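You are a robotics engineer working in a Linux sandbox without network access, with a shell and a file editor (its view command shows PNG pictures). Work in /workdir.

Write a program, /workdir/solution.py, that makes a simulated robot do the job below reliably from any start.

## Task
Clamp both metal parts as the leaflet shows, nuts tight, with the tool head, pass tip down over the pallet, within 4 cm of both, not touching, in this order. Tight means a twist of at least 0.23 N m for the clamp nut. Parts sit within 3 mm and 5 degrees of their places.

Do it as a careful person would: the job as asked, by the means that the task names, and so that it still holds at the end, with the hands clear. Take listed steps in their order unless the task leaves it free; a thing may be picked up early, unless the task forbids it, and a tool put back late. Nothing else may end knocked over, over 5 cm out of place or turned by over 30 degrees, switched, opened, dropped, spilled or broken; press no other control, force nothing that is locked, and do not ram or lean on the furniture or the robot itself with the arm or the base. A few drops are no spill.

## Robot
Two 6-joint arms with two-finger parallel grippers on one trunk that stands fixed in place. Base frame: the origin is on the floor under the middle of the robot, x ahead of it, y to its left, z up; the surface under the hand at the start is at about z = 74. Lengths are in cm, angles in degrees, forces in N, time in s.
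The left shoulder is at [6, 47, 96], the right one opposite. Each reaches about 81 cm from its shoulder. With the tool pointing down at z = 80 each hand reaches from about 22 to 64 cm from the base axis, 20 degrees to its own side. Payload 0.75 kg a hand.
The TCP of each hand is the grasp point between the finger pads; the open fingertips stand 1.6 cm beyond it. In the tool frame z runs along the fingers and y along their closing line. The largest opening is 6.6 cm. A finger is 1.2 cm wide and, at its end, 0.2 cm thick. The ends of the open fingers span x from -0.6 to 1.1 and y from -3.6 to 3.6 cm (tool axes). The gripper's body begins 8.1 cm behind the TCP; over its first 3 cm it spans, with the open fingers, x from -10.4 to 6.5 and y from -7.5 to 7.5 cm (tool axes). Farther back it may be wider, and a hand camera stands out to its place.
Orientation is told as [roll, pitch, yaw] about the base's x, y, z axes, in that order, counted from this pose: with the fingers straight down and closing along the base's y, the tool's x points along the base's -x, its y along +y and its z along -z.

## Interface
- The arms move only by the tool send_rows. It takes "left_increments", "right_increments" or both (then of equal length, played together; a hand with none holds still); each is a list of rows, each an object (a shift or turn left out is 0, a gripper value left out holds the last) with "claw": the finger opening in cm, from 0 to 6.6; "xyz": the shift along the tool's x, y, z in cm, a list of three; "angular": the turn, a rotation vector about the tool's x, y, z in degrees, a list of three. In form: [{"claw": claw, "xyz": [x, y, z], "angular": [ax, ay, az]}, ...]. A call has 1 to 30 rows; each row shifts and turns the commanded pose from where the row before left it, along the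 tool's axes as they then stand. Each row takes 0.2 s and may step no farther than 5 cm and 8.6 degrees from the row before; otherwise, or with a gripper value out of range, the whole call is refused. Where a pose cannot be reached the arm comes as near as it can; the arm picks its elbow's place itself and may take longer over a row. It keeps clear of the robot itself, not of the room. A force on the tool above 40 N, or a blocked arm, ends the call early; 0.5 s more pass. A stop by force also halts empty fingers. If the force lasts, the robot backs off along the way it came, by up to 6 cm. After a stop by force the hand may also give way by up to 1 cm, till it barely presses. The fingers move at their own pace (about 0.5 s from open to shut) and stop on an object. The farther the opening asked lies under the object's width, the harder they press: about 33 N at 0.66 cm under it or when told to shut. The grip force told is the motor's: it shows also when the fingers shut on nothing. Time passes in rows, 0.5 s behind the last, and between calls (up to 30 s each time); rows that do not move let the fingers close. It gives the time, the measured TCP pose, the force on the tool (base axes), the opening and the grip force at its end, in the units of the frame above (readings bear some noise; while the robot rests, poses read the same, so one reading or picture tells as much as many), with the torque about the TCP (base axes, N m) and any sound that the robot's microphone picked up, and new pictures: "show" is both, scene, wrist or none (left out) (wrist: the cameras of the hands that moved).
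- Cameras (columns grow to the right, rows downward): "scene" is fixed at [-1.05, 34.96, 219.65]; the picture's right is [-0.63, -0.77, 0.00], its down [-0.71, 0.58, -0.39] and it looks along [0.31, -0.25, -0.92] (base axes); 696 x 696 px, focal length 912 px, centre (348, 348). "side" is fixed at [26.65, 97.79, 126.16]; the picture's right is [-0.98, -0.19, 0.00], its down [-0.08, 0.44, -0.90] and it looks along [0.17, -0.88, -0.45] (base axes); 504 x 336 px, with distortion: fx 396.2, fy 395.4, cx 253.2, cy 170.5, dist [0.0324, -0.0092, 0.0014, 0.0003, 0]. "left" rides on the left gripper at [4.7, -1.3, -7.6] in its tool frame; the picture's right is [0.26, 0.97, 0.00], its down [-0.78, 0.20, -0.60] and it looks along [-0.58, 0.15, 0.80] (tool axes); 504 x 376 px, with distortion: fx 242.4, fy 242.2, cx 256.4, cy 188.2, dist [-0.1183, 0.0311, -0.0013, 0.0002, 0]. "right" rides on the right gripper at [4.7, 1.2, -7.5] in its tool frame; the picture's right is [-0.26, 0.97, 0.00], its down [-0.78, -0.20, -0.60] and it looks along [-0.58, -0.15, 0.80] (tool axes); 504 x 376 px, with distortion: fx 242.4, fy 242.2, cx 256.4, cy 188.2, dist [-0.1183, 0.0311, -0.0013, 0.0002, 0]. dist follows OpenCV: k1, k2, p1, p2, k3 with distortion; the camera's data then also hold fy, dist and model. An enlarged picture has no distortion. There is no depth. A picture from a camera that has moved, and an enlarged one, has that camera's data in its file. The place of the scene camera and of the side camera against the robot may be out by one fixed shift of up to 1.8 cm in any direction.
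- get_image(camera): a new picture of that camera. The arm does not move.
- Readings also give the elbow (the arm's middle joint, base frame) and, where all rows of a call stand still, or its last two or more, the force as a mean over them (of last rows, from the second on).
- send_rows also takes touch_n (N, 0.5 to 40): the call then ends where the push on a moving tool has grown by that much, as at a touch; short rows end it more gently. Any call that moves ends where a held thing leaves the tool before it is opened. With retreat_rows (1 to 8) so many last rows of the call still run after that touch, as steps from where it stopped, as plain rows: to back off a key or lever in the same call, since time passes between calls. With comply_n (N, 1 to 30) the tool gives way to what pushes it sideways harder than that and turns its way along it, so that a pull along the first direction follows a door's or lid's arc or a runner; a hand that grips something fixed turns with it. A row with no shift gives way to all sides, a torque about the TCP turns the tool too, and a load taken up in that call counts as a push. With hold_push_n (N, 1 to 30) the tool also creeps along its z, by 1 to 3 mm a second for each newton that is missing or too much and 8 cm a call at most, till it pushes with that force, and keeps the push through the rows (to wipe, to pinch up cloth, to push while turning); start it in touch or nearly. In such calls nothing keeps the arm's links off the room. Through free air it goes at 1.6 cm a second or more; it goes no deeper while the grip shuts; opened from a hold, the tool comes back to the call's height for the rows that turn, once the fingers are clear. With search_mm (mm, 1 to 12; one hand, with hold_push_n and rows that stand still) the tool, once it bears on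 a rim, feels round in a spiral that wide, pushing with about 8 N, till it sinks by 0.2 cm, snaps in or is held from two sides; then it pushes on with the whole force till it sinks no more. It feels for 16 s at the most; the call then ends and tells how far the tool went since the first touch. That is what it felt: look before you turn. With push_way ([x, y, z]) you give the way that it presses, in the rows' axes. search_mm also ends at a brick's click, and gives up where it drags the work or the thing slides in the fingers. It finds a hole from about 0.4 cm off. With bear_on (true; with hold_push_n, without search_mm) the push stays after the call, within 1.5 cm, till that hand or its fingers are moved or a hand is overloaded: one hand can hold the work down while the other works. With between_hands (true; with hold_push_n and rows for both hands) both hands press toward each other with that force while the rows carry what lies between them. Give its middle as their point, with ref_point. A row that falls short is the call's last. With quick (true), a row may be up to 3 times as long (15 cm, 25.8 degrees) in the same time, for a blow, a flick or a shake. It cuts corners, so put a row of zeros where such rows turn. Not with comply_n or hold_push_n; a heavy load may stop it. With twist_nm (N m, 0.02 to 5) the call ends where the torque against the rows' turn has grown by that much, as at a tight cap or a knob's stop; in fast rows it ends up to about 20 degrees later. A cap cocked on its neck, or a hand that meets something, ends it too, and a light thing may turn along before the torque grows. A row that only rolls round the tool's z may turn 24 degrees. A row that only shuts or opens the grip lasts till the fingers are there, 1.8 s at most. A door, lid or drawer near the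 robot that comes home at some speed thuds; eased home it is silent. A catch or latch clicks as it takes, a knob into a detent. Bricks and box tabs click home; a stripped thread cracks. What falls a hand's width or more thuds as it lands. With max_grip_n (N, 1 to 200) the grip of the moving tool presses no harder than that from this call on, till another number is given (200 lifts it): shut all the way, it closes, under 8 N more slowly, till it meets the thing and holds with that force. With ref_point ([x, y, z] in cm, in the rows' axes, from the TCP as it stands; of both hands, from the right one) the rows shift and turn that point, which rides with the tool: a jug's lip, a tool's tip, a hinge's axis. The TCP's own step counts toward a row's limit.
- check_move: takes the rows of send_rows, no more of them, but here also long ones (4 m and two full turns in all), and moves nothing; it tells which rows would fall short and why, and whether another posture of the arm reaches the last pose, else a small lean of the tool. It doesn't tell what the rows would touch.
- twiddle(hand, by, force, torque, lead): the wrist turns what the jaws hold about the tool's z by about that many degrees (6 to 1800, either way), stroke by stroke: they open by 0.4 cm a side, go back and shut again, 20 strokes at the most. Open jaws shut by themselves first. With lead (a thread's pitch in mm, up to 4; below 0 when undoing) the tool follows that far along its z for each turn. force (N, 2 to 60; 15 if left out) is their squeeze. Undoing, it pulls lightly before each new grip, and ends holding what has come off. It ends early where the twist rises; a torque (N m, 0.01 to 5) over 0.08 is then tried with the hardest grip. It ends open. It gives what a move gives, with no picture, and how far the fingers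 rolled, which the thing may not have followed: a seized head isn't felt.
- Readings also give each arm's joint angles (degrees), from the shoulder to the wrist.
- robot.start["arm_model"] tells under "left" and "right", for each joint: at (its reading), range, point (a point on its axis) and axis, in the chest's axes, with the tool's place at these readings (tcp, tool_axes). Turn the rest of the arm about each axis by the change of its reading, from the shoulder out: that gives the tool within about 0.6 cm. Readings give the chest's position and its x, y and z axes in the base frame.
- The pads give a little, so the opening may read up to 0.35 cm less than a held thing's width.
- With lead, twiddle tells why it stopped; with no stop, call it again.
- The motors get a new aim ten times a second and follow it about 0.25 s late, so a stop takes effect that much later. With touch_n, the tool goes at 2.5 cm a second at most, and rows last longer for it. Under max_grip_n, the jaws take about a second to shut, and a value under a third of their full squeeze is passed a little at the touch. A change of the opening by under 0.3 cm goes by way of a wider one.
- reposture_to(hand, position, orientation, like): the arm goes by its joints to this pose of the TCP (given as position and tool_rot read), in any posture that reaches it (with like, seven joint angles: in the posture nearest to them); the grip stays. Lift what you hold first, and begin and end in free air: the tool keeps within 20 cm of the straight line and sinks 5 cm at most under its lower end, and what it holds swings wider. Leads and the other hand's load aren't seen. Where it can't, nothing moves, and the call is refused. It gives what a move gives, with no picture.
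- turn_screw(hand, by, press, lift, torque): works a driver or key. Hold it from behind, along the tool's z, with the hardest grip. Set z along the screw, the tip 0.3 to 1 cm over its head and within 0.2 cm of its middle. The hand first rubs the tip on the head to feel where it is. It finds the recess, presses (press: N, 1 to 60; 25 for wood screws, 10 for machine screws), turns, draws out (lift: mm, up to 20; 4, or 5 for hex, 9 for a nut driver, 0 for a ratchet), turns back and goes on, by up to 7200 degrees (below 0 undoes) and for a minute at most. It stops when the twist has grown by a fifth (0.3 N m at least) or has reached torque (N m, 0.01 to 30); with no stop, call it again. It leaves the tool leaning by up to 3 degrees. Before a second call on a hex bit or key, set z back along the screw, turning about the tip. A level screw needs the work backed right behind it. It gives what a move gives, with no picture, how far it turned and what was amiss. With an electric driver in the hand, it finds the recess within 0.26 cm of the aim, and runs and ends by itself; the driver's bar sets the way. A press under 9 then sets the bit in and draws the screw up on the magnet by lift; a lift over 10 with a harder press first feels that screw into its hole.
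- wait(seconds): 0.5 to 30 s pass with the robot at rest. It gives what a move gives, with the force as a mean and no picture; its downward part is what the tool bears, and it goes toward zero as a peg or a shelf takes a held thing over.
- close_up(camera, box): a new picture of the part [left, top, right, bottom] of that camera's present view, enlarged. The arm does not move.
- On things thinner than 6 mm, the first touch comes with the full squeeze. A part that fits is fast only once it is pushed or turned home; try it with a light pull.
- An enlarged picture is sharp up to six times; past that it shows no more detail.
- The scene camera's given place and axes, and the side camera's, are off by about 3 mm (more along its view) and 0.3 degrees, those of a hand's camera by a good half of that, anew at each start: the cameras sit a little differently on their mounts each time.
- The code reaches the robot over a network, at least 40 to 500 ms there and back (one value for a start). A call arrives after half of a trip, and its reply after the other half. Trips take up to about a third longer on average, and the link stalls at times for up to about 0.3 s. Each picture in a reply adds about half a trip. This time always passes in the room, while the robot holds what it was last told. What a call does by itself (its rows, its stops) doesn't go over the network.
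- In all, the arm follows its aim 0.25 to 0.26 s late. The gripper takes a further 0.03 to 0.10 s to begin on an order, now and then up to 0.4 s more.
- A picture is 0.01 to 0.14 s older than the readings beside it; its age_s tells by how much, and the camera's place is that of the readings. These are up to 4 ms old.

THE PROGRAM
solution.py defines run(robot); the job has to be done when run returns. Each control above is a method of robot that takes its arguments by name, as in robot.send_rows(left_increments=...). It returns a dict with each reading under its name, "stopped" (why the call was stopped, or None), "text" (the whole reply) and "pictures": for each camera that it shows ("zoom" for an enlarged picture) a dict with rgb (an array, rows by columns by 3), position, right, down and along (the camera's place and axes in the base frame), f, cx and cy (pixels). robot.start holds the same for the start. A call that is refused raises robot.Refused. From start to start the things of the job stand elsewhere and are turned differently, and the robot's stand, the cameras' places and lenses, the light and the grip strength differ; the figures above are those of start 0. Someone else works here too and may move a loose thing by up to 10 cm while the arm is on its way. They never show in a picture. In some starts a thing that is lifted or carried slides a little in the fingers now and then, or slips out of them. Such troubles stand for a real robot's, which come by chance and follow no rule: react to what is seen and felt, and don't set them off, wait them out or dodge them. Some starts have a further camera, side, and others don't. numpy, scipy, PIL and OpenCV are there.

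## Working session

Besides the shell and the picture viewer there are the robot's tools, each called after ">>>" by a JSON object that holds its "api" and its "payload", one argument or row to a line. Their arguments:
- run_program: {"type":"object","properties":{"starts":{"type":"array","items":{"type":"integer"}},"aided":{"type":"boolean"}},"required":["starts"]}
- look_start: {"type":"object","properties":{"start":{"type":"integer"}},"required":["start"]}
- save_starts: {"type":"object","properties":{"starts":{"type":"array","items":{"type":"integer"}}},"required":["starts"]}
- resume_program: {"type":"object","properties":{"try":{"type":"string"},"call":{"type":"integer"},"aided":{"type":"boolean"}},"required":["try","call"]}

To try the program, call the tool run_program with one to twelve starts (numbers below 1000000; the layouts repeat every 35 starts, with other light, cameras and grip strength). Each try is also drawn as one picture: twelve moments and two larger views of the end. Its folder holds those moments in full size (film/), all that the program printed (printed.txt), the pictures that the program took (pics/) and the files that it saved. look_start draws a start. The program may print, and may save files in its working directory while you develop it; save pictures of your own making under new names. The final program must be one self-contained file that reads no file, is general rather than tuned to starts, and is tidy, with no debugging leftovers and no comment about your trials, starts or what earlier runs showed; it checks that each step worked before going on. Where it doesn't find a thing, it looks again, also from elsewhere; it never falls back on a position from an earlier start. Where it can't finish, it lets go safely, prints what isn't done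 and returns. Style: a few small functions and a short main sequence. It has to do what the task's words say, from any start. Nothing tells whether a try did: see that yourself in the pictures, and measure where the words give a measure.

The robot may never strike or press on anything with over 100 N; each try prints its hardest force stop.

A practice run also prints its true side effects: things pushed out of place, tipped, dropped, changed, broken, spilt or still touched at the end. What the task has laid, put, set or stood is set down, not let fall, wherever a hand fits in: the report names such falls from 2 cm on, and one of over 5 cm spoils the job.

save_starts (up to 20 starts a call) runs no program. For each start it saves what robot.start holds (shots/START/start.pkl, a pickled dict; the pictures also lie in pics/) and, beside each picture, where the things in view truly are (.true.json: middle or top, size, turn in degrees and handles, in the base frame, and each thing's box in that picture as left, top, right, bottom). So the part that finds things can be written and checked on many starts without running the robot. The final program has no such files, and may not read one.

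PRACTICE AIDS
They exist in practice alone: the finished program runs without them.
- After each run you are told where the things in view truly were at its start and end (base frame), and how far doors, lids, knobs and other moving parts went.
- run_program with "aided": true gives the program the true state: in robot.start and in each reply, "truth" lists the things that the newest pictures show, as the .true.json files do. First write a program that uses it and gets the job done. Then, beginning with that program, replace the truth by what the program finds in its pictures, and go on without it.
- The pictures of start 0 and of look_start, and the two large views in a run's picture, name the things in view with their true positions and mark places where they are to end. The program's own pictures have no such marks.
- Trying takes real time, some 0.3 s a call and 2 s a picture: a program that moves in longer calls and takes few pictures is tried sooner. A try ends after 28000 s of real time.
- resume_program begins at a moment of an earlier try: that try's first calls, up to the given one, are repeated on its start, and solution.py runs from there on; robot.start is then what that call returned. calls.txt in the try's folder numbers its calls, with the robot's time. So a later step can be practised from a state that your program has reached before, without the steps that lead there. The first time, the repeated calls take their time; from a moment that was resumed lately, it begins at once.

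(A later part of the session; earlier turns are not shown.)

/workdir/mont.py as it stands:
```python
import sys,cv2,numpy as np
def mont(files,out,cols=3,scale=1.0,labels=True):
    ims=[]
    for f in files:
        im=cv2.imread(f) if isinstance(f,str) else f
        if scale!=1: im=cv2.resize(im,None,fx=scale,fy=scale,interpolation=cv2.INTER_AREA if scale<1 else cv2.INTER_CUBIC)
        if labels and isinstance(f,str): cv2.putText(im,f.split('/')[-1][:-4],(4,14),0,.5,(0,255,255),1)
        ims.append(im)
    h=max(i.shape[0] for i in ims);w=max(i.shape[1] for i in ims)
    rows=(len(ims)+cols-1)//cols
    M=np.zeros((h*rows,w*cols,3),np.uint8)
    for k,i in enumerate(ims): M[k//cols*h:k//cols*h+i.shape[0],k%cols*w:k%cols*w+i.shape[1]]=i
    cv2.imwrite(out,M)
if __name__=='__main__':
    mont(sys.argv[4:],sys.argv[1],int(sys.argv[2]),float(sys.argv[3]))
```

View /workdir/view/a.png

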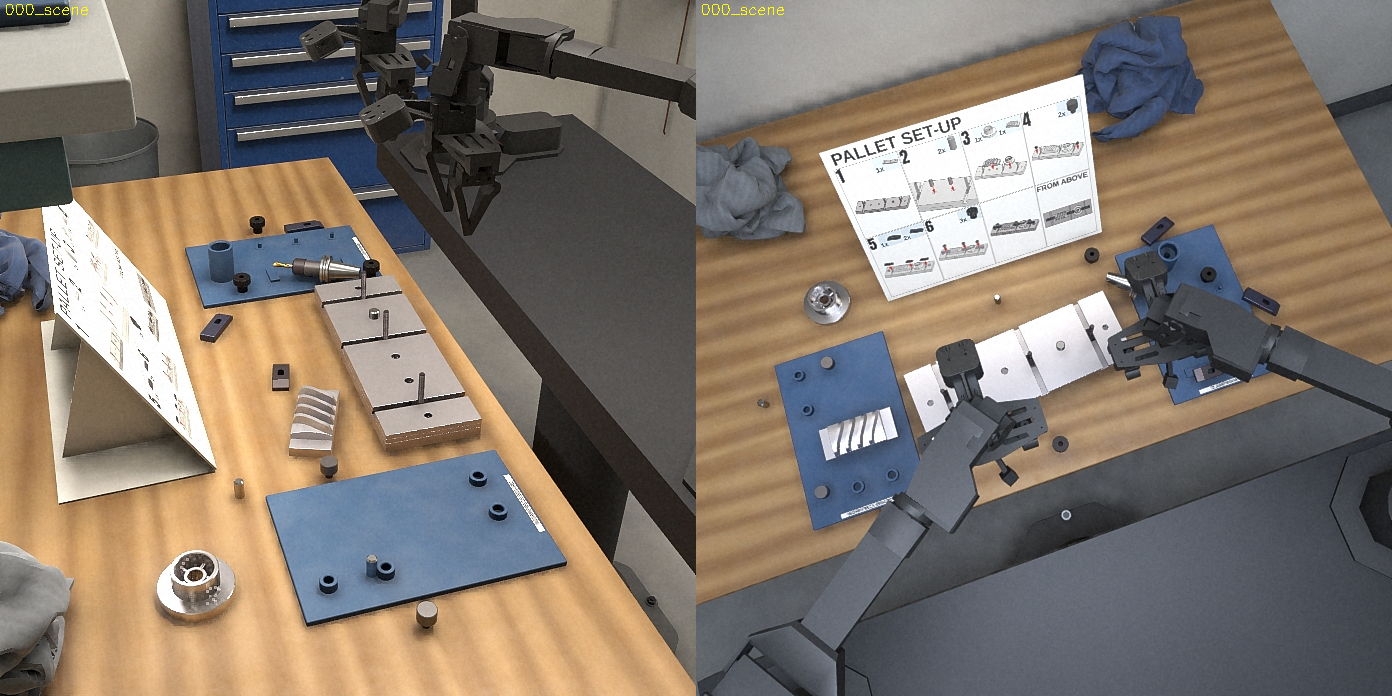

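>>> {"api": "run_program", "payload": {
  "starts": [0,1,3,5,7,9,15,17]
}}

```text
start 0: the program ran to its end; ended at 1157 s after 932 calls; force stops 17, the hardest at 40 N; side effects: none; picture: runs/013_start0/film.png
truly, at the start (base frame, cm): pallet middle [43.5, 5.0, 77.8], turned -90.0 degrees; dowel pin middle [42.0, 32.4, 76.1], turned 99.0 degrees; dowel pin middle [28.7, 4.3, 75.3], turned 13.0 degrees; tread insert middle [43.0, 45.6, 76.7], turned -100.0 degrees; hub blank middle [51.5, 35.2, 76.7], turned -95.0 degrees; heel post middle [55.5, 21.9, 75.3], turned 8.0 degrees; heel post middle [66.1, 32.7, 75.3], turned 14.0 degrees; long strap middle [33.6, 6.2, 74.6], turned -80.0 degrees; long strap middle [47.1, -44.3, 74.6], turned 80.0 degrees; short strap middle [31.4, -46.0, 74.6], turned 124.0 degrees; clamp nut middle [30.3, -23.1, 76.1], turned -21.0 degrees; clamp nut middle [50.6, -21.4, 76.1], turned -64.0 degrees; clamp nut middle [35.2, -17.9, 76.1], turned -130.0 degrees; tool head middle [68.9, -34.4, 76.1], turned -148.0 degrees; clamp board middle [43.5, -27.5, 77.3], turned -90.0 degrees; workpiece board middle [43.4, 39.9, 75.0], turned -95.0 degrees
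truly, at the end (base frame, cm): pallet middle [43.5, 5.0, 77.8], turned -90.0 degrees; dowel pin middle [43.5, 7.8, 76.9], turned 56.0 degrees; dowel pin middle [43.5, 13.8, 76.9], turned 34.0 degrees; tread insert middle [43.6, 10.7, 78.9], turned 90.0 degrees; hub blank middle [43.5, -2.9, 78.9], turned -125.0 degrees; heel post middle [43.5, 21.7, 77.1], turned -54.0 degrees; heel post middle [43.5, -11.7, 77.1], turned -14.0 degrees; long strap middle [43.6, 19.2, 79.0], turned -90.0 degrees; long strap middle [43.6, -9.0, 79.0], turned 91.0 degrees; short strap middle [43.5, 3.2, 79.0], turned 91.0 degrees; clamp nut middle [43.5, 18.7, 80.9], turned -24.0 degrees; clamp nut middle [43.5, -8.7, 80.9], turned 173.0 degrees; clamp nut middle [43.5, 2.9, 80.9], turned -134.0 degrees; tool head middle [27.3, -52.8, 97.4], turned 107.0 degrees; workpiece board middle [43.4, 39.9, 75.0], turned -95.0 degrees; clamp board middle [43.5, -27.5, 77.3], turned -90.0 degrees
FAILED the tool head lies badly in the hand

start 1: the program ran to its end; ended at 1245 s after 958 calls; force stops 2, the hardest at 47 N; side effects: none; picture: runs/013_start1/film.png
truly, at the start (base frame, cm): pallet middle [35.0, -0.5, 77.8], turned -91.0 degrees; dowel pin middle [50.0, 38.1, 76.1], turned 54.0 degrees; dowel pin middle [61.3, 21.1, 75.3], turned -94.0 degrees; tread insert middle [49.1, 10.6, 75.9], turned 69.0 degrees; hub blank middle [68.6, 34.4, 75.9], turned -54.0 degrees; heel post middle [50.0, 20.7, 75.3], turned 110.0 degrees; heel post middle [46.4, 45.8, 75.3], turned 105.0 degrees; long strap middle [36.6, -44.1, 74.6], turned -177.0 degrees; long strap middle [57.5, -16.2, 74.6], turned -124.0 degrees; short strap middle [51.0, -1.0, 74.6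], turned -104.0 degrees; clamp nut middle [51.7, -25.2, 76.1], turned 86.0 degrees; clamp nut middle [44.8, -45.9, 75.3], turned 99.0 degrees; clamp nut middle [30.5, -23.5, 76.1], turned -168.0 degrees; tool head middle [39.5, -24.9, 77.1], turned -118.0 degrees; workpiece board middle [43.5, 32.5, 75.0], turned -90.0 degrees; clamp board middle [43.5, -32.5, 77.3], turned -90.0 degrees
truly, at the end (base frame, cm): pallet middle [35.0, -0.5, 77.8], turned -91.0 degrees; dowel pin middle [35.1, 8.3, 76.9], turned 23.0 degrees; dowel pin middle [35.0, 2.3, 76.9], turned -125.0 degrees; tread insert middle [35.1, 5.3, 78.9], turned 89.0 degrees; hub blank middle [34.8, -8.4, 78.9], turned -111.0 degrees; heel post middle [35.3, 16.2, 77.1], turned 52.0 degrees; heel post middle [34.7, -17.1, 77.1], turned 131.0 degrees; long strap middle [34.6, -14.6, 79.0], turned 89.0 degrees; long strap middle [35.2, 14.0, 79.0], turned -91.0 degrees; short strap middle [34.8, -2.3, 79.0], turned -91.0 degrees; clamp nut middle [34.7, -14.2, 80.9], turned -19.0 degrees; clamp nut middle [35.2, 13.2, 80.9], turned 132.0 degrees; clamp nut middle [34.9, -2.6, 80.9], turned 177.0 degrees; tool head middle [39.0, -26.1, 77.1], turned -117.0 degrees; workpiece board middle [43.4, 32.5, 75.0], turned -90.0 degrees; clamp board middle [43.6, -32.5, 77.3], turned -89.0 degrees

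start 3: the program ran to its end; ended at 1521 s after 1131 calls; force stops 11, the hardest at 40 N; side effects: none; picture: runs/013_start3/film.png
truly, at the start (base frame, cm): pallet middle [42.5, -11.0, 77.8], turned -90.0 degrees; dowel pin middle [57.5, 13.5, 76.1], turned 147.0 degrees; dowel pin middle [28.3, -6.1, 75.3], turned -132.0 degrees; tread insert middle [41.0, 20.1, 76.7], turned -89.0 degrees; hub blank middle [58.9, 22.8, 76.6], turned -12.0 degrees; heel post middle [63.4, 39.4, 75.3], turned -130.0 degrees; heel post middle [42.0, 35.5, 75.3], turned 5.0 degrees; long strap middle [34.3, -47.7, 75.4], turned 105.0 degrees; long strap middle [48.6, -37.0, 75.4], turned 160.0 degrees; short strap middle [28.7, -14.8, 74.6], turned -119.0 degrees; clamp nut middle [37.4, -35.1, 76.1], turned 111.0 degrees; clamp nut middle [61.5, -39.3, 75.3], turned 4.0 degrees; clamp nut middle [48.9, -48.6, 76.1], turned 94.0 degrees; tool head middle [58.9, -27.4, 76.3], turned -146.0 degrees; clamp board middle [41.5, -44.1, 77.3], turned -96.0 degrees; workpiece board middle [43.0, 21.7, 75.0], turned -89.0 degrees
truly, at the end (base frame, cm): pallet middle [42.4, -10.9, 77.8], turned -90.0 degrees; dowel pin middle [42.4, -8.2, 76.9], turned 179.0 degrees; dowel pin middle [42.4, -2.1, 76.9], turned -146.0 degrees; tread insert middle [42.4, -5.2, 78.9], turned 90.0 degrees; hub blank middle [42.4, -18.8, 78.9], turned -72.0 degrees; heel post middle [42.4, -27.6, 77.1], turned 35.0 degrees; heel post middle [42.4, 5.7, 77.1], turned -70.0 degrees; long strap middle [42.4, 3.5, 79.0], turned -90.0 degrees; long strap middle [42.4, -25.1, 79.0], turned 90.0 degrees; short strap middle [42.4, -12.7, 79.0], turned -90.0 degrees; clamp nut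 middle [42.4, -13.0, 80.9], turned 101.0 degrees; clamp nut middle [42.4, 2.8, 80.9], turned 6.0 degrees; clamp nut middle [42.4, -24.6, 80.9], turned -168.0 degrees; tool head middle [58.8, -27.0, 76.1], turned 17.0 degrees; clamp board middle [43.4, -43.6, 77.3], turned -95.0 degrees; workpiece board middle [43.0, 21.7, 75.0], turned -89.0 degrees

start 5: the program ran to its end; ended at 1295 s after 938 calls; force stops 2, the hardest at 40 N; side effects: none; picture: runs/013_start5/film.png
truly, at the start (base frame, cm): pallet middle [43.5, 5.0, 77.8], turned -90.0 degrees; dowel pin middle [42.8, 48.4, 75.3], turned -80.0 degrees; dowel pin middle [54.3, 22.7, 75.3], turned -138.0 degrees; tread insert middle [41.6, 32.3, 76.7], turned 113.0 degrees; hub blank middle [59.8, 50.1, 76.4], turned -102.0 degrees; heel post middle [32.8, 41.3, 76.1], turned 90.0 degrees; heel post middle [49.7, 25.5, 75.1], turned -1.0 degrees; long strap middle [54.3, -11.9, 74.6], turned -99.0 degrees; long strap middle [47.7, -21.5, 75.8], turned 160.0 degrees; short strap middle [30.7, -22.4, 75.7], turned 148.0 degrees; clamp nut middle [35.1, -31.4, 76.1], turned 77.0 degrees; clamp nut middle [59.7, -17.9, 75.3], turned -158.0 degrees; clamp nut middle [34.3, -11.8, 75.3], turned 176.0 degrees; tool head middle [31.0, -31.0, 77.1], turned 11.0 degrees; clamp board middle [43.5, -27.5, 77.3], turned -90.0 degrees; workpiece board middle [43.5, 37.5, 75.0], turned -90.0 degrees
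truly, at the end (base frame, cm): pallet middle [43.5, 5.0, 77.8], turned -90.0 degrees; dowel pin middle [43.5, 13.8, 76.9], turned -124.0 degrees; dowel pin middle [43.5, 7.8, 76.9], turned -169.0 degrees; tread insert middle [43.6, 10.8, 78.9], turned 90.0 degrees; hub blank middle [43.5, -2.8, 78.9], turned 137.0 degrees; heel post middle [43.5, 21.7, 77.1], turned 44.0 degrees; heel post middle [43.5, -11.7, 77.1], turned -162.0 degrees; long strap middle [43.6, -8.9, 79.0], turned 90.0 degrees; long strap middle [43.6, 19.1, 79.0], turned -90.0 degrees; short strap middle [43.6, 3.1, 79.0], turned -89.0 degrees; clamp nut middle [43.5, 18.7, 80.9], turned 116.0 degrees; clamp nut middle [43.5, 2.9, 80.9], turned -130.0 degrees; clamp nut middle [43.5, -8.7, 80.9], turned 139.0 degrees; tool head middle [26.8, -51.4, 96.9], turned -171.0 degrees; workpiece board middle [43.5, 37.5, 75.0], turned -90.0 degrees; clamp board middle [43.6, -27.3, 77.3], turned -90.0 degrees
FAILED the tool head lies badly in the hand

start 7: the program ran to its end; ended at 336 s after 236 calls; force stops 1, the hardest at 40 N; side effects: fx insert is still touched; picture: runs/013_start7/film.png
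truly, at the start (base frame, cm): pallet middle [43.0, -6.2, 77.8], turned -90.0 degrees; dowel pin middle [54.9, 2.6, 75.3], turned 146.0 degrees; dowel pin middle [55.6, 38.9, 75.3], turned 39.0 degrees; tread insert middle [39.1, 36.3, 76.7], turned 92.0 degrees; hub blank middle [54.9, 24.3, 76.7], turned -136.0 degrees; heel post middle [57.6, 9.6, 75.3], turned 132.0 degrees; heel post middle [42.6, 16.4, 75.3], turned -94.0 degrees; long strap middle [33.6, -50.5, 75.0], turned -107.0 degrees; long strap middle [56.0, -6.3, 74.6], turned -167.0 degrees; short strap middle [31.5, -9.1, 74.6], turned -8.0 degrees; clamp nut middle [53.2, -50.2, 75.3], turned 11.0 degrees; clamp nut middle [58.1, -34.1, 76.1], turned -109.0 degrees; clamp nut middle [55.6, -44.1, 76.1], turned -62.0 degrees; tool head middle [61.4, -11.1, 76.3], turned -18.0 degrees; clamp board middle [43.5, -37.5, 77.3], turned -90.0 degrees; workpiece board middle [43.5, 27.5, 75.0], turned -90.0 degrees
truly, at the end (base frame, cm): pallet middle [43.0, -6.2, 77.8], turned -90.0 degrees; dowel pin middle [43.0, -3.4, 76.9], turned 131.0 degrees; tread insert middle [28.0, 51.6, 98.9], turned 11.0 degrees; hub blank middle [54.9, 24.3, 76.7], turned -136.0 degrees; heel post middle [57.6, 9.6, 75.3], turned 132.0 degrees; heel post middle [42.6, 16.4, 75.3], turned -94.0 degrees; long strap middle [33.6, -50.5, 75.0], turned -107.0 degrees; long strap middle [56.0, -6.3, 74.6], turned -167.0 degrees; short strap middle [31.5, -9.1, 74.6], turned -8.0 degrees; clamp nut middle [53.2, -50.2, 75.3], turned 11.0 degrees; clamp nut middle [58.1, -34.1, 76.1], turned -109.0 degrees; clamp nut middle [55.6, -44.1, 76.1], turned -62.0 degrees; tool head middle [61.4, -11.1, 76.3], turned -18.0 degrees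; clamp board middle [43.5, -37.5, 77.3], turned -90.0 degrees; workpiece board middle [43.5, 27.5, 75.0], turned -90.0 degrees
FAILED the tread insert lies badly in the hand

start 9: the program ran to its end; ended at 1247 s after 927 calls; force stops 5, the hardest at 56 N; side effects: none; picture: runs/013_start9/film.png
truly, at the start (base frame, cm): pallet middle [42.1, -4.9, 77.8], turned -91.0 degrees; dowel pin middle [26.6, 25.6, 74.6], turned -90.0 degrees; dowel pin middle [30.0, 8.4, 75.3], turned -29.0 degrees; tread insert middle [59.1, 36.4, 76.6], turned 159.0 degrees; hub blank middle [44.9, 39.3, 76.5], turned -104.0 degrees; heel post middle [31.8, -0.6, 75.3], turned 154.0 degrees; heel post middle [72.6, 23.5, 75.3], turned -31.0 degrees; long strap middle [59.0, -34.2, 75.4], turned -50.0 degrees; long strap middle [46.3, -34.3, 75.9], turned 109.0 degrees; short strap middle [50.1, -51.1, 75.0], turned 83.0 degrees; clamp nut middle [55.3, -24.6, 75.3], turned -85.0 degrees; clamp nut middle [35.1, -32.7, 76.1], turned -46.0 degrees; clamp nut middle [34.4, -41.3, 76.1], turned -70.0 degrees; tool head middle [61.9, -10.0, 76.1], turned 7.0 degrees; clamp board middle [44.3, -38.7, 77.3], turned -86.0 degrees; workpiece board middle [43.5, 27.5, 75.0], turned -90.0 degrees
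truly, at the end (base frame, cm): pallet middle [42.1, -4.9, 77.8], turned -91.0 degrees; dowel pin middle [42.2, -2.1, 76.9], turned 24.0 degrees; dowel pin middle [42.3, 3.9, 76.9], turned -12.0 degrees; tread insert middle [42.3, 0.9, 78.9], turned 89.0 degrees; hub blank middle [42.0, -12.8, 78.9], turned 101.0 degrees; heel post middle [42.5, 11.8, 77.1], turned -58.0 degrees; heel post middle [41.8, -21.5, 77.1], turned 116.0 degrees; long strap middle [41.8, -19.1, 79.0], turned 90.0 degrees; long strap middle [42.5, 9.2, 79.0], turned -91.0 degrees; short strap middle [42.2, -6.6, 79.0], turned -90.0 degrees; clamp nut middle [41.9, -18.6, 80.9], turned -123.0 degrees; clamp nut middle [42.1, -7.0, 80.9], turned -49.0 degrees; clamp nut middle [42.4, 8.8, 80.9], turned 140.0 degrees; tool head middle [61.9, -10.0, 76.1], turned 7.0 degrees; clamp board middle [43.7, -38.8, 77.3], turned -85.0 degrees; workpiece board middle [43.6, 27.4, 75.0], turned -90.0 degrees
FAILED a clamp nut does not come tight

start 15: the program ran to its end; ended at 1256 s after 889 calls; force stops 0; side effects: none; picture: runs/013_start15/film.png
truly, at the start (base frame, cm): pallet middle [45.4, -0.8, 77.8], turned -92.0 degrees; dowel pin middle [49.9, 43.7, 75.3], turned 133.0 degrees; dowel pin middle [58.0, 21.2, 75.3], turned -79.0 degrees; tread insert middle [54.3, 29.3, 76.7], turned 24.0 degrees; hub blank middle [34.5, 46.0, 76.3], turned 9.0 degrees; heel post middle [60.6, 38.4, 75.3], turned -173.0 degrees; heel post middle [37.6, 34.3, 76.1], turned 0.0 degrees; long strap middle [56.0, -36.9, 75.4], turned 94.0 degrees; long strap middle [57.9, -12.2, 74.6], turned -7.0 degrees; short strap middle [56.9, -24.7, 75.4], turned -176.0 degrees; clamp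 nut middle [46.7, -47.5, 75.3], turned 8.0 degrees; clamp nut middle [38.8, -38.1, 76.1], turned 79.0 degrees; clamp nut middle [30.4, -31.1, 76.1], turned -135.0 degrees; tool head middle [36.9, -19.7, 76.1], turned 169.0 degrees; clamp board middle [44.5, -33.6, 77.3], turned -87.0 degrees; workpiece board middle [43.5, 32.5, 75.0], turned -90.0 degrees
truly, at the end (base frame, cm): pallet middle [45.4, -0.9, 77.8], turned -92.0 degrees; dowel pin middle [45.7, 7.9, 76.9], turned 76.0 degrees; dowel pin middle [45.5, 1.9, 76.9], turned -103.0 degrees; tread insert middle [45.6, 4.9, 78.9], turned 88.0 degrees; hub blank middle [45.1, -8.8, 78.9], turned -158.0 degrees; heel post middle [46.0, 15.8, 77.1], turned 109.0 degrees; heel post middle [44.8, -17.5, 77.1], turned -2.0 degrees; long strap middle [46.0, 13.4, 79.0], turned -93.0 degrees; long strap middle [44.9, -14.9, 79.0], turned 88.0 degrees; short strap middle [45.4, -2.9, 79.0], turned 88.0 degrees; clamp nut middle [45.3, -3.0, 80.9], turned 12.0 degrees; clamp nut middle [45.9, 12.8, 80.9], turned 111.0 degrees; clamp nut middle [44.8, -14.5, 80.9], turned -152.0 degrees; tool head middle [35.2, -19.6, 76.3], turned 168.0 degrees; clamp board middle [44.7, -34.0, 77.3], turned -87.0 degrees; workpiece board middle [43.5, 32.5, 75.0], turned -90.0 degrees

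start 17: the program ran to its end; ended at 1550 s after 1183 calls; force stops 38, the hardest at 40 N; side effects: none; picture: runs/013_start17/film.png
truly, at the start (base frame, cm): pallet middle [48.8, 1.1, 77.8], turned -85.0 degrees; dowel pin middle [62.2, 0.9, 75.3], turned -113.0 degrees; dowel pin middle [57.1, 45.6, 75.3], turned -113.0 degrees; tread insert middle [46.5, 31.0, 76.7], turned -90.0 degrees; hub blank middle [71.9, 30.6, 75.9], turned 156.0 degrees; heel post middle [38.9, 39.0, 76.1], turned 53.0 degrees; heel post middle [60.1, 32.8, 76.1], turned 119.0 degrees; long strap middle [46.0, -44.6, 75.1], turned -136.0 degrees; long strap middle [65.5, -32.0, 75.1], turned -65.0 degrees; short strap middle [37.0, -30.4, 75.8], turned -90.0 degrees; clamp nut middle [64.4, -18.2, 75.3], turned 11.0 degrees; clamp nut middle [33.5, -1.1, 75.3], turned 37.0 degrees; clamp nut middle [53.6, -36.8, 76.1], turned -5.0 degrees; tool head middle [54.6, -24.7, 77.1], turned 140.0 degrees; clamp board middle [48.5, -32.5, 77.3], turned -90.0 degrees; workpiece board middle [48.5, 32.5, 75.0], turned -90.0 degrees
truly, at the end (base frame, cm): pallet middle [48.7, 0.9, 77.8], turned -85.0 degrees; dowel pin middle [48.4, 3.8, 76.9], turned -74.0 degrees; dowel pin middle [47.9, 9.7, 76.9], turned -153.0 degrees; tread insert middle [48.1, 6.8, 78.9], turned -85.0 degrees; hub blank middle [49.3, -7.0, 78.9], turned 98.0 degrees; heel post middle [47.3, 17.6, 77.1], turned -17.0 degrees; heel post middle [50.1, -15.7, 77.1], turned 108.0 degrees; long strap middle [47.5, 15.2, 79.0], turned -85.0 degrees; long strap middle [49.9, -13.2, 79.0], turned 95.0 degrees; short strap middle [48.9, -1.1, 79.0], turned 131.0 degrees; clamp nut middle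 [49.8, -12.7, 80.9], turned -10.0 degrees; clamp nut middle [47.5, 14.6, 80.9], turned 25.0 degrees; clamp nut middle [48.8, -1.1, 80.9], turned 71.0 degrees; tool head middle [54.2, -23.8, 77.1], turned 140.0 degrees; workpiece board middle [48.5, 32.5, 75.0], turned -90.0 degrees; clamp board middle [48.5, -32.5, 77.3], turned -90.0 degrees
```

```bash
cd /workdir
for s in 0 1 3 5 7 9 15 17; do echo "== $s"; grep -E "MISSED|TROUB|FAIL|PALLET MOVED|UNSEEN|Error" runs/013_start$s/log.txt | cut -c1-150; grep STOP runs/013_start$s/log.txt | sed -E 's/.*STOP (left|right) //; s/row [0-9]+//; s/[0-9]+ N//' | cut -c1-70 | sort | uniq -c; done
```

```text
== 0
[252 268s] TROUBLE the hub blank is not where it was
[819 1034s] TROUBLE the right arm is stopped on its way
[854 1076s] UNSEEN
[858 1078s] UNSEEN
[862 1080s] UNSEEN
[868 1083s] UNSEEN
[872 1085s] UNSEEN
[876 1087s] UNSEEN
[876 1087s] TROUBLE the tool head did not get over a part
[931 1153s] TROUBLE the tool head did not get over a part
[931 1153s] FAILED the tool head lies badly in the hand
      4 stopped in  (left hand): the torque grew by the amount asked; the comm
     17 stopped in  (right hand): the force on the tool passed its limit at  (
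      2 stopped in  (right hand): the torque grew by the amount asked; the com
== 1
[509 568s] TROUBLE the clamp nut lies badly in the hand
[546 613s] TROUBLE the clamp nut has slid too far in the hand
[587 674s] TROUBLE the clamp nut lies badly in the hand
[614 712s] TROUBLE the clamp nut lies badly in the hand
[645 748s] TROUBLE the clamp nut has slid too far in the hand
      2 stopped in  (left hand): the torque grew by the amount asked; the comm
      2 stopped in  (right hand): the force on the tool passed its limit at  (
      4 stopped in  (right hand): the torque grew by the amount asked; the com
== 3
[187 230s] TROUBLE the hand does not get at the dowel pin
[443 556s] TROUBLE the long strap lies badly in the hand
[467 586s] TROUBLE the long strap lies badly in the hand
[492 614s] TROUBLE the long strap lies badly in the hand
[515 640s] TROUBLE the long strap lies badly in the hand
[540 668s] TROUBLE the long strap lies badly in the hand
[564 695s] TROUBLE the long strap lies badly in the hand
[594 729s] TROUBLE the long strap has slid too far in the hand
[736 905s] TROUBLE the clamp nut is not where it was
[1011 1366s] TROUBLE the tool head lies badly in the hand
[1089 1463s] TROUBLE the right arm is stopped on its way
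      2 stopped in  (left hand): the torque grew by the amount asked; the comm
     11 stopped in  (right hand): the force on the tool passed its limit at  (
      4 stopped in  (right hand): the torque grew by the amount asked; the com
== 5
[388 449s] MISSED
[766 1025s] TROUBLE the clamp nut has slid too far in the hand
[788 1056s] TROUBLE the fingers missed the clamp nut
[917 1273s] UNSEEN
[921 1276s] UNSEEN
[925 1278s] UNSEEN
[931 1282s] UNSEEN
[937 1290s] TROUBLE the tool head did not get over a part
[937 1290s] FAILED the tool head lies badly in the hand
      5 stopped in  (left hand): the torque grew by the amount asked; the comm
      2 stopped in  (right hand): the force on the tool passed its limit at  (
      2 stopped in  (right hand): the torque grew by the amount asked; the com
== 7
[230 320s] UNSEEN
[230 320s] TROUBLE the tread insert has slid too far in the hand
[234 330s] FAILED the tread insert lies badly in the hand
      1 stopped in  (left hand): the force on the tool passed its limit at  (t
== 9
[195 220s] TROUBLE the fingers missed the dowel pin
[594 730s] TROUBLE the load slipped out
[879 1188s] TROUBLE the hand is stopped at a clamp nut
[893 1205s] TROUBLE the hand is stopped at a clamp nut
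[908 1222s] TROUBLE the hand is stopped at a clamp nut
[922 1239s] TROUBLE the hand is stopped at a clamp nut
[926 1242s] FAILED a clamp nut does not come tight
      1 stopped in  (left hand): the force on the tool passed its limit at  (t
      2 stopped in  (left hand): the torque grew by the amount asked; the comm
      4 stopped in  (right hand): the force on the tool passed its limit at  (
      1 stopped in  (right hand): the held thing left the tool; the commanded 
      3 stopped in  (right hand): the torque grew by the amount asked; the com
== 15
[217 263s] TROUBLE the tread insert slipped out
[833 1176s] TROUBLE the tool head is not where it was
[855 1210s] UNSEEN
[859 1213s] UNSEEN
[863 1216s] UNSEEN
      1 stopped in  (left hand): the held thing left the tool; the commanded p
      2 stopped in  (left hand): the torque grew by the amount asked; the comm
      4 stopped in  (right hand): the torque grew by the amount asked; the com
== 17
[175 196s] TROUBLE no hand gets at the dowel pin
[534 622s] MISSED
[724 948s] TROUBLE the hand is stopped at a clamp nut
[751 977s] TROUBLE the hand is stopped at a clamp nut
[874 1163s] UNSEEN
[878 1165s] UNSEEN
[882 1167s] UNSEEN
[893 1176s] TROUBLE the tool head did not get over a part
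[948 1241s] TROUBLE the tool head did not get over a part
[1006 1322s] TROUBLE the left arm is stopped on its way
[1063 1391s] TROUBLE the left arm is stopped on its way
[1093 1431s] TROUBLE the left arm is stopped on its way
     21 stopped in  (left hand): the force on the tool passed its limit at  (t
      2 stopped in  (left hand): the torque grew by the amount asked; the comm
      1 stopped in  (right hand): the arm was blocked (hand on something outsi
      1 stopped in  (right hand): the arm was blocked; the commanded pose is n
     17 stopped in  (right hand): the force on the tool passed its limit at  (
      6 stopped in  (right hand): the torque grew by the amount asked; the com
```

View /workdir/runs/013_start1/film.png

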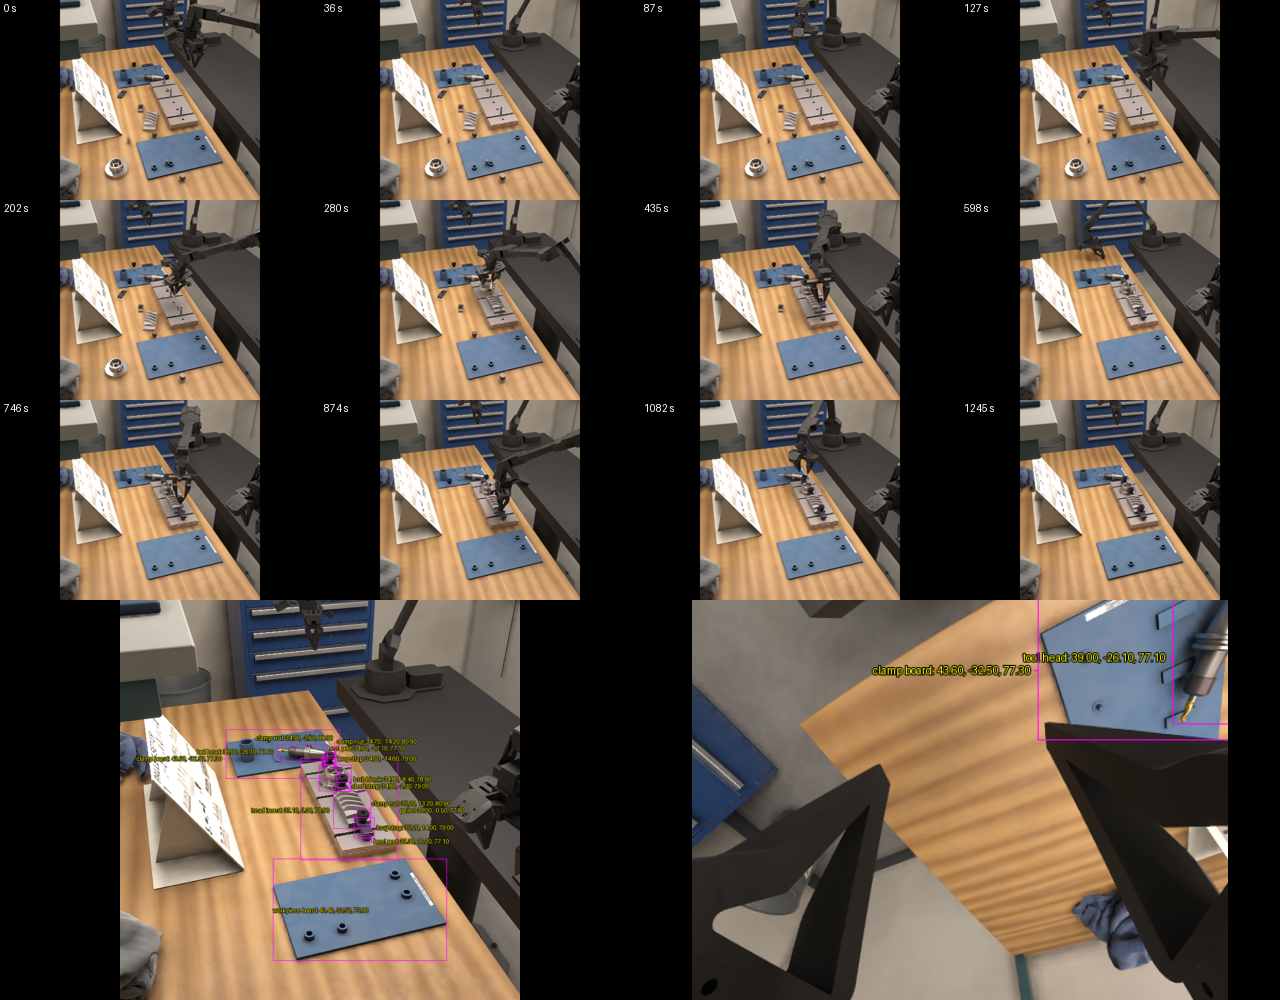

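```bash
cd /workdir; for s in 0 1; do echo "== $s"; awk '/PLAN tool head/{f=1} f' runs/013_start$s/log.txt | grep -v "  low" | cut -c1-170; done
```

```text
== 0
[803 1012s] PLAN tool head [ 69.43 -33.86  76.05] 1.01 10.09 right 17.86 [ 30.50 -14.80  76.30]
[805 1018s] thing tool head 0.63 197 [ 0.51 -0.08 -0.30] [-1.13 -0.44 -0.53] #296
[807 1020s] thing tool head 0.59 179 [ 0.13 -0.12 -0.29] [-0.82 -0.43 -0.23] #297
[810 1024s] settled [-0.01  0.02 -0.14] [ 0.58 -0.44  0.08]
[811 1025s] gripped 4.50 4.60 32.90
[813 1027s] held tool head 0.72 0.72 165 [-0.12  0.00 -0.04] [ 0.03  0.46 -0.81] #298
[814 1028s] STOP right stopped in row 3 (right hand): the force on the tool passed its limit at 40 N (the readings are from after the [ 68.05 -36.89  77.00]
[815 1029s] STOP right stopped in row 3 (right hand): the force on the tool passed its limit at 40 N (the readings are from after the [ 67.07 -37.20  76.82]
[816 1031s] STOP right stopped in row 5 (right hand): the force on the tool passed its limit at 40 N (the readings are from after the [ 66.10 -37.36  78.20]
[817 1032s] STOP right stopped in row 3 (right hand): the force on the tool passed its limit at 40 N (the readings are from after the [ 64.93 -37.57  76.93]
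[818 1033s] STOP right stopped in row 4 (right hand): the force on the tool passed its limit at 40 N (the readings are from after the [ 63.87 -37.78  78.14]
[819 1034s] STOP right stopped in row 3 (right hand): the force on the tool passed its limit at 40 N (the readings are from after the [ 62.80 -37.97  77.03]
[819 1034s] TROUBLE the right arm is stopped on its way
[820 1036s] STOP right stopped in row 5 (right hand): the force on the tool passed its limit at 40 N (the readings are from after the [ 61.82 -38.09  78.78]
[821 1037s] STOP right stopped in row 3 (right hand): the force on the tool passed its limit at 40 N (the readings are from after the [ 60.57 -38.31  77.76]
[822 1039s] STOP right stopped in row 5 (right hand): the force on the tool passed its limit at 40 N (the readings are from after the [ 59.64 -38.49  79.31]
[825 1044s] held tool head 0.74 0.74 164 [-0.01 -0.00 -0.02] [ 0.01 -0.17  0.16] #299
[827 1046s] held tool head 0.67 0.67 164 [-0.01  0.00  0.00] [ 0.00 -0.19  0.05] #300
[832 1051s] down [ 0.21  0.02 -0.37] [-0.23 -0.74  0.08]
[836 1055s] thing tool head 0.61 194 [-0.10 -0.54 -0.09] [ 0.29  0.55 -0.19] #301
[836 1055s] PLAN tool head [ 54.12 -45.53  76.28] 1.01 7.49 right 22.31 None
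[838 1058s] thing tool head 0.62 220 [-0.06  0.12  0.10] [0.00 0.67 0.01] #302
[840 1060s] thing tool head 0.62 206 [ 0.04 -0.01 -0.01] [-0.00 -0.16 -0.02] #303
[844 1064s] settled [-0.13 -0.02 -0.23] [ 0.19  0.32 -0.09]
[845 1066s] gripped 4.53 4.60 33.20
[847 1068s] held tool head 0.63 0.63 175 [ 0.00 -0.00  0.13] [ 0.07 -1.07 -0.17] #304
[849 1075s] held tool head 0.64 0.64 179 [-0.06 -0.01 -0.03] [-0.07  0.43  0.14] #305
[850 1075s] pallet right 0.00 0 [0.00 0.00 0.00] [0.00 0.00 0.00] #306
[852 1076s] held tool head 0.64 0.64 179 [-0.00 -0.00  0.00] [-0.00 -0.03  0.00] #307
[853 1076s] pallet right 0.00 0 [0.00 0.00 0.00] [0.00 0.00 0.00] #308
[854 1076s] pallet right 0.00 0 [0.00 0.00 0.00] [0.00 0.00 0.00] #309
[854 1076s] UNSEEN
[854 1076s] lined [ 0.17 -0.09  2.33] [-0.28  0.18 -0.09]
[856 1078s] held tool head 0.63 0.62 181 [-0.01 -0.00  0.01] [-0.01 -0.03  0.00] #310
[857 1078s] pallet right 0.00 0 [0.00 0.00 0.00] [0.00 0.00 0.00] #311
[858 1078s] pallet right 0.00 0 [0.00 0.00 0.00] [0.00 0.00 0.00] #312
[858 1078s] UNSEEN
[858 1078s] lined [0.19 0.05 1.04] [ 0.12 -0.29 -0.11]
[860 1080s] held tool head 0.62 0.63 180 [ 0.00 -0.00 -0.00] [-0.01  0.08  0.03] #313
[861 1080s] pallet right 0.00 0 [0.00 0.00 0.00] [0.00 0.00 0.00] #314
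[862 1080s] pallet right 0.00 0 [0.00 0.00 0.00] [0.00 0.00 0.00] #315
[862 1080s] UNSEEN
[862 1080s] lined [ 0.11 -0.11 -0.02] [-0.33 -0.10  0.00]
[864 1082s] held tool head 0.64 0.64 180 [ 0.01 -0.00 -0.00] [ 0.00  0.03 -0.00] #316
[865 1083s] STOP right stopped in row 2 (right hand): the force on the tool passed its limit at 40 N (the readings are from after the [43.27  9.88 91.13]
[866 1083s] held tool head 0.64 0.63 180 [ 0.00 -0.00  0.00] [-0.01 -0.03  0.03] #317
[867 1083s] pallet right 0.00 0 [0.00 0.00 0.00] [0.00 0.00 0.00] #318
[868 1083s] pallet right 0.00 0 [0.00 0.00 0.00] [0.00 0.00 0.00] #319
[868 1083s] UNSEEN
[868 1083s] lined [-0.27 13.02 -0.31] [-1.67  1.04 -0.58]
[869 1085s] STOP right stopped in row 3 (right hand): the force on the tool passed its limit at 40 N (the readings are from after the [43.12  8.91 89.01]
[870 1085s] held tool head 0.62 0.60 182 [-0.05 -0.01  0.04] [ 0.01  0.16 -0.01] #320
[871 1085s] pallet right 0.00 0 [0.00 0.00 0.00] [0.00 0.00 0.00] #321
[872 1085s] pallet right 0.36 37 [ 5.59 -9.40  0.12] [ -0.41   0.03 -12.25] #322
[872 1085s] UNSEEN
[872 1085s] lined [-0.49 11.81 -2.38] [-3.19  2.12 -0.77]
[873 1087s] STOP right stopped in row 3 (right hand): the force on the tool passed its limit at 40 N (the readings are from after the [42.86  8.27 88.26]
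[874 1087s] held tool head 0.64 0.60 184 [-0.00  0.00 -0.03] [-0.26 -2.96  0.63] #323
[875 1087s] pallet right 0.00 0 [0.00 0.00 0.00] [0.00 0.00 0.00] #324
[876 1087s] pallet right 0.29 182 [6.40 4.21 0.19] [ 0.21 -0.42  3.45] #325
[876 1087s] UNSEEN
[876 1087s] lined [-0.46 11.36 -3.21] [-1.83  0.02 -0.98]
[876 1087s] TROUBLE the tool head did not get over a part
[877 1089s] STOP right stopped in row 5 (right hand): the force on the tool passed its limit at 40 N (the readings are from after the [42.32  8.27 88.28]
[879 1097s] STOP right stopped in row 26 (right hand): the force on the tool passed its limit at 40 N (the readings are from after th [29.18 -3.65 90.56]
[882 1100s] held tool head 0.67 0.41 171 [ 0.08 -0.01 -0.13] [ -0.50 -10.70   0.81] #326
[884 1102s] held tool head 0.65 0.65 186 [-0.00  0.01  0.01] [ 0.01  0.02 -0.01] #327
[886 1104s] held tool head 0.64 0.64 181 [ 0.00 -0.00 -0.01] [-0.05 -0.13  0.08] #328
[892 1110s] down [ 0.06  0.12 -0.49] [ 0.33 -0.56  0.11]
[896 1114s] thing tool head 0.54 222 [ 0.69  0.62 -0.32] [-1.98  0.31  0.08] #329
[896 1114s] PLAN tool head [31.22 -4.28 76.35] 1.01 5.31 right 31.55 None
[899 1122s] thing tool head 0.68 179 [ 0.06 -0.11 -0.57] [-0.22  0.03 -0.40] #330
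[901 1124s] thing tool head 0.62 160 [ 0.09 -0.01  0.03] [0.39 0.26 1.21] #331
[905 1129s] settled [-0.07  0.04 -0.20] [-0.15  0.25  0.02]
[906 1130s] gripped 4.51 4.60 32.80
[908 1132s] held tool head 0.60 0.60 139 [ 0.01 -0.05  0.04] [-0.05  1.13  0.07] #332
[910 1137s] held tool head 0.64 0.64 133 [ 0.17  0.07 -0.11] [0.30 2.51 0.27] #333
[911 1137s] pallet right 0.78 98 [ 0.49 -0.29  0.54] [-0.33  0.84  0.16] #334
[913 1138s] held tool head 0.65 0.64 133 [-0.01 -0.00  0.01] [-0.00 -0.11 -0.00] #335
[914 1138s] pallet right 0.83 108 [0.03 0.06 0.02] [ 0.69  0.56 -0.21] #336
[914 1138s] lined [-0.07  0.38  2.66] [-0.17 -0.26 -0.07]
[916 1140s] held tool head 0.64 0.64 134 [ 0.00 -0.00 -0.00] [0.01 0.04 0.01] #337
[917 1140s] pallet right 0.82 104 [ 0.06 -0.02  0.03] [ 0.23  0.33 -0.09] #338
[917 1140s] lined [-0.08  0.21  1.16] [-0.29 -0.28  0.20]
[919 1142s] held tool head 0.64 0.64 134 [-0.00  0.00  0.00] [-0.02 -0.04 -0.03] #339
[920 1142s] pallet right 0.82 99 [ 0.04 -0.01 -0.00] [ 0.07  0.25 -0.03] #340
[920 1142s] lined [-0.13  0.06 -0.46] [-0.27  0.23 -0.12]
[922 1144s] held tool head 0.65 0.65 134 [-0.00  0.00 -0.00] [-0.01 -0.02 -0.01] #341
[923 1146s] STOP right stopped in row 2 (right hand): the force on the tool passed its limit at 40 N (the readings are from after the [44.25  9.04 91.17]
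[924 1146s] held tool head 0.62 0.62 133 [ 0.01 -0.00 -0.00] [0.01 0.06 0.03] #342
[925 1146s] pallet right 0.81 86 [-0.01 -0.02  0.05] [0.00 0.33 0.01] #343
[925 1146s] lined [-0.39 12.95 -0.67] [-1.99  1.12  0.39]
[926 1147s] STOP right stopped in row 4 (right hand): the force on the tool passed its limit at 40 N (the readings are from after the [44.01  8.10 89.41]
[927 1147s] held tool head 0.65 0.64 123 [-0.00  0.01 -0.03] [0.03 3.98 0.04] #344
[928 1147s] pallet right 0.84 87 [ 0.06 -0.02  0.07] [-0.38  0.10  0.08] #345
[928 1147s] lined [-0.80 12.29 -2.51] [0.44 2.07 0.46]
[930 1153s] held tool head 0.61 0.22 96 [-0.06 -0.03 -0.26] [ 0.64 24.88  0.60] #346
[931 1153s] pallet right 0.83 125 [ 0.41 -0.01  0.25] [ 0.11 -0.01 -0.04] #347
[931 1153s] lined [-0.76  3.65  0.29] [24.92  1.41  0.37]
[931 1153s] TROUBLE the tool head did not get over a part
[931 1153s] FAILED the tool head lies badly in the hand
[932 1158s] cpu 81.29
== 1
[901 1172s] PLAN tool head [ 39.44 -24.77  77.22] 0.93 6.28 right 18.30 None
[903 1178s] thing tool head 0.68 198 [-0.53 -1.64 -0.53] [ 1.86  0.56 -0.46] #305
[903 1178s] PLAN tool head [ 38.94 -26.36  77.17] 0.93 5.67 right 24.47 None
[905 1180s] thing tool head 0.69 191 [ 0.11 -0.15 -0.36] [ 0.13 -0.02 -0.33] #306
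[907 1183s] thing tool head 0.66 173 [-0.14  0.10  0.10] [0.44 0.84 0.25] #307
[911 1188s] settled [-0.08 -0.02 -0.16] [-0.17 -0.12  0.45]
[912 1189s] gripped 4.49 4.60 31.80
[914 1191s] held tool head 0.67 0.67 127 [-0.12 -0.01  0.04] [0.07 1.26 0.18] #308
[916 1196s] held tool head 0.61 0.60 148 [ 0.13 -0.00  0.08] [0.16 1.30 0.33] #309
[917 1196s] pallet right 0.78 97 [-0.01  0.09  0.38] [-0.26  0.59  0.42] #310
[919 1198s] held tool head 0.60 0.60 149 [ 0.02 -0.00 -0.00] [0.05 0.27 0.10] #311
[920 1198s] pallet right 0.83 91 [ 0.00 -0.00 -0.05] [-0.05  0.35 -0.01] #312
[920 1198s] lined [-0.42  0.16  2.33] [0.41 0.17 0.56]
[922 1200s] held tool head 0.61 0.61 150 [-0.03 -0.02  0.01] [ 0.07 -0.48  0.19] #313
[923 1200s] pallet right 0.81 85 [-0.02  0.03  0.01] [ 0.08  0.22 -0.02] #314
[923 1200s] lined [-0.05 -0.01  0.97] [-0.72  0.17 -0.15]
[925 1202s] held tool head 0.62 0.62 149 [-0.00 -0.01 -0.00] [ 0.06 -0.08  0.14] #315
[926 1202s] pallet right 0.79 77 [-0.00  0.00  0.03] [0.07 0.12 0.01] #316
[926 1202s] lined [0.05 0.19 0.19] [ 0.32 -0.19 -0.00]
[928 1204s] held tool head 0.59 0.59 151 [ 0.04  0.01 -0.01] [-0.04  0.61 -0.11] #317
[930 1210s] held tool head 0.61 0.61 149 [-0.04 -0.01  0.02] [-0.07 -0.60 -0.13] #318
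[931 1210s] pallet right 0.86 122 [0.08 0.13 0.22] [ 0.59  0.04 -0.02] #319
[931 1210s] lined [-0.21 -0.08  2.35] [-0.58 -0.05  0.30]
[933 1212s] held tool head 0.58 0.58 150 [ 0.02 -0.00 -0.01] [0.17 0.24 0.35] #320
[934 1212s] pallet right 0.85 115 [0.02 0.00 0.08] [0.22 0.04 0.01] #321
[934 1212s] lined [-0.21  0.04  1.40] [-0.24  0.07  0.04]
[936 1214s] held tool head 0.60 0.60 149 [-0.00 -0.01 -0.01] [ 0.00 -0.05  0.02] #322
[937 1214s] pallet right 0.84 157 [ 0.03  0.02 -0.03] [-0.33  0.10 -0.06] #323
[937 1214s] lined [-0.30  0.01 -0.05] [0.43 0.23 0.24]
[939 1217s] held tool head 0.59 0.59 150 [-0.03 -0.00  0.02] [-0.18 -0.42 -0.36] #324
[941 1222s] held tool head 0.66 0.65 126 [-0.08  0.05 -0.13] [-0.10 -0.75 -0.42] #325
[943 1224s] held tool head 0.70 0.64 113 [-0.01 -0.01  0.07] [0.83 6.84 1.52] #326
[953 1235s] down [ 0.15 -0.00 -1.25] [ 3.35  6.64 -0.06]
[957 1240s] thing tool head 0.67 181 [-0.10  0.34 -0.07] [-3.48 -6.23  1.61] #327
[958 1245s] cpu 68.53
```

```bash
cd /workdir; sed -n 1,78p src/a_z_note.py; sed -n '/def calls/,/^def /p' dev.py
```

```text
# DEV-BEGIN
import os, pickle, time, sys, types, traceback
__name__ = 'sol'
NOTES = {'n': 0, 'calls': 0, 't': 0.0}


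def note(*words, view=None, items=()):
    def text(w):
        if isinstance(w, np.ndarray):
            return np.array2string(w, precision=2, suppress_small=True, floatmode='fixed')
        return f'{w:.2f}' if isinstance(w, (float, np.floating)) else str(w)
    tag = ''
    if view is not None and not os.environ.get('NOPICS'):
        NOTES['n'] += 1
        tag = f' #{NOTES["n"]}'
        im = np.ascontiguousarray(view.rgb[:, :, ::-1])
        for k, (sh, pl) in enumerate(items):
            for p in view.edges(sh, pl)[1]:
                cv2.circle(im, tuple(int(round(c)) for c in p * 16), 9, [(0, 255, 0), (0, 0, 255), (255, 255, 0)][k % 3], -1, cv2.LINE_AA, 4)
        cv2.putText(im, f'{NOTES["n"]} {words[0]} {text(words[1]) if len(words) > 1 else ""}', (3, 14), 0, .5, (0, 255, 255))
        os.makedirs('dbg', exist_ok=True)
        cv2.imwrite(f'dbg/{NOTES["n"]:03d}.jpg', im, [cv2.IMWRITE_JPEG_QUALITY, 90])
        pickle.dump(dict(png=cv2.imencode('.png', view.rgb)[1], f=view.f, centre=view.centre, camera=view.camera, blockers=[(shape_key(s), p, m) for s, p, m in view.blockers], items=[(shape_key(s), p) for s, p in items], words=words), open(f'dbg/{NOTES["n"]:03d}.pkl', 'wb')) if NOTES.get('keep') else None
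    with open('log.txt', 'a') as f:
        f.write(f'[{NOTES["calls"]} {NOTES["t"]:.0f}s] ' + ' '.join(text(w) for w in words) + tag + '\n')


def all_shapes():
    return [PALLET, LEAFLET, PLATE, *BOARDS] + [k.shape for k in STOCK]


def shape_key(s):
    return all_shapes().index(s) if s in all_shapes() else s


class Recorder:
    def __init__(self, robot):
        self.robot, self.start, self.Refused = robot, robot.start, robot.Refused
        self.file = open('calls.pkl', 'wb')
        self.dump('start', {}, robot.start)

    def dump(self, name, kw, reply):
        slim = dict(reply)
        slim['pictures'] = {}
        pickle.dump((name, kw, slim), self.file)
        self.file.flush()

    def __getattr__(self, name):
        def call(**kw):
            reply = getattr(self.robot, name)(**kw)
            NOTES['calls'] += 1
            NOTES['t'] = reply.get('time_s', NOTES['t'])
            self.dump(name, kw, reply)
            return reply
        return call


def publish():
    module = types.ModuleType('sol')
    module.__dict__.update(globals())
    sys.modules['sol'] = module


def guarded(function):
    def run(robot):
        publish()
        open('log.txt', 'w').close()
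        start = time.process_time()
        try:
            function(Recorder(robot))
        except Exception as error:
            note(traceback.format_exc())
            print('ERR', repr(error)[:100])
        note('cpu', time.process_time() - start)
    return run
# DEV-END
def calls(run):
    out=[];f=open(run+'/calls.pkl','rb')
    while 1:
        try: out.append(pickle.load(f))
        except EOFError: return out
def truth_of(s):
```

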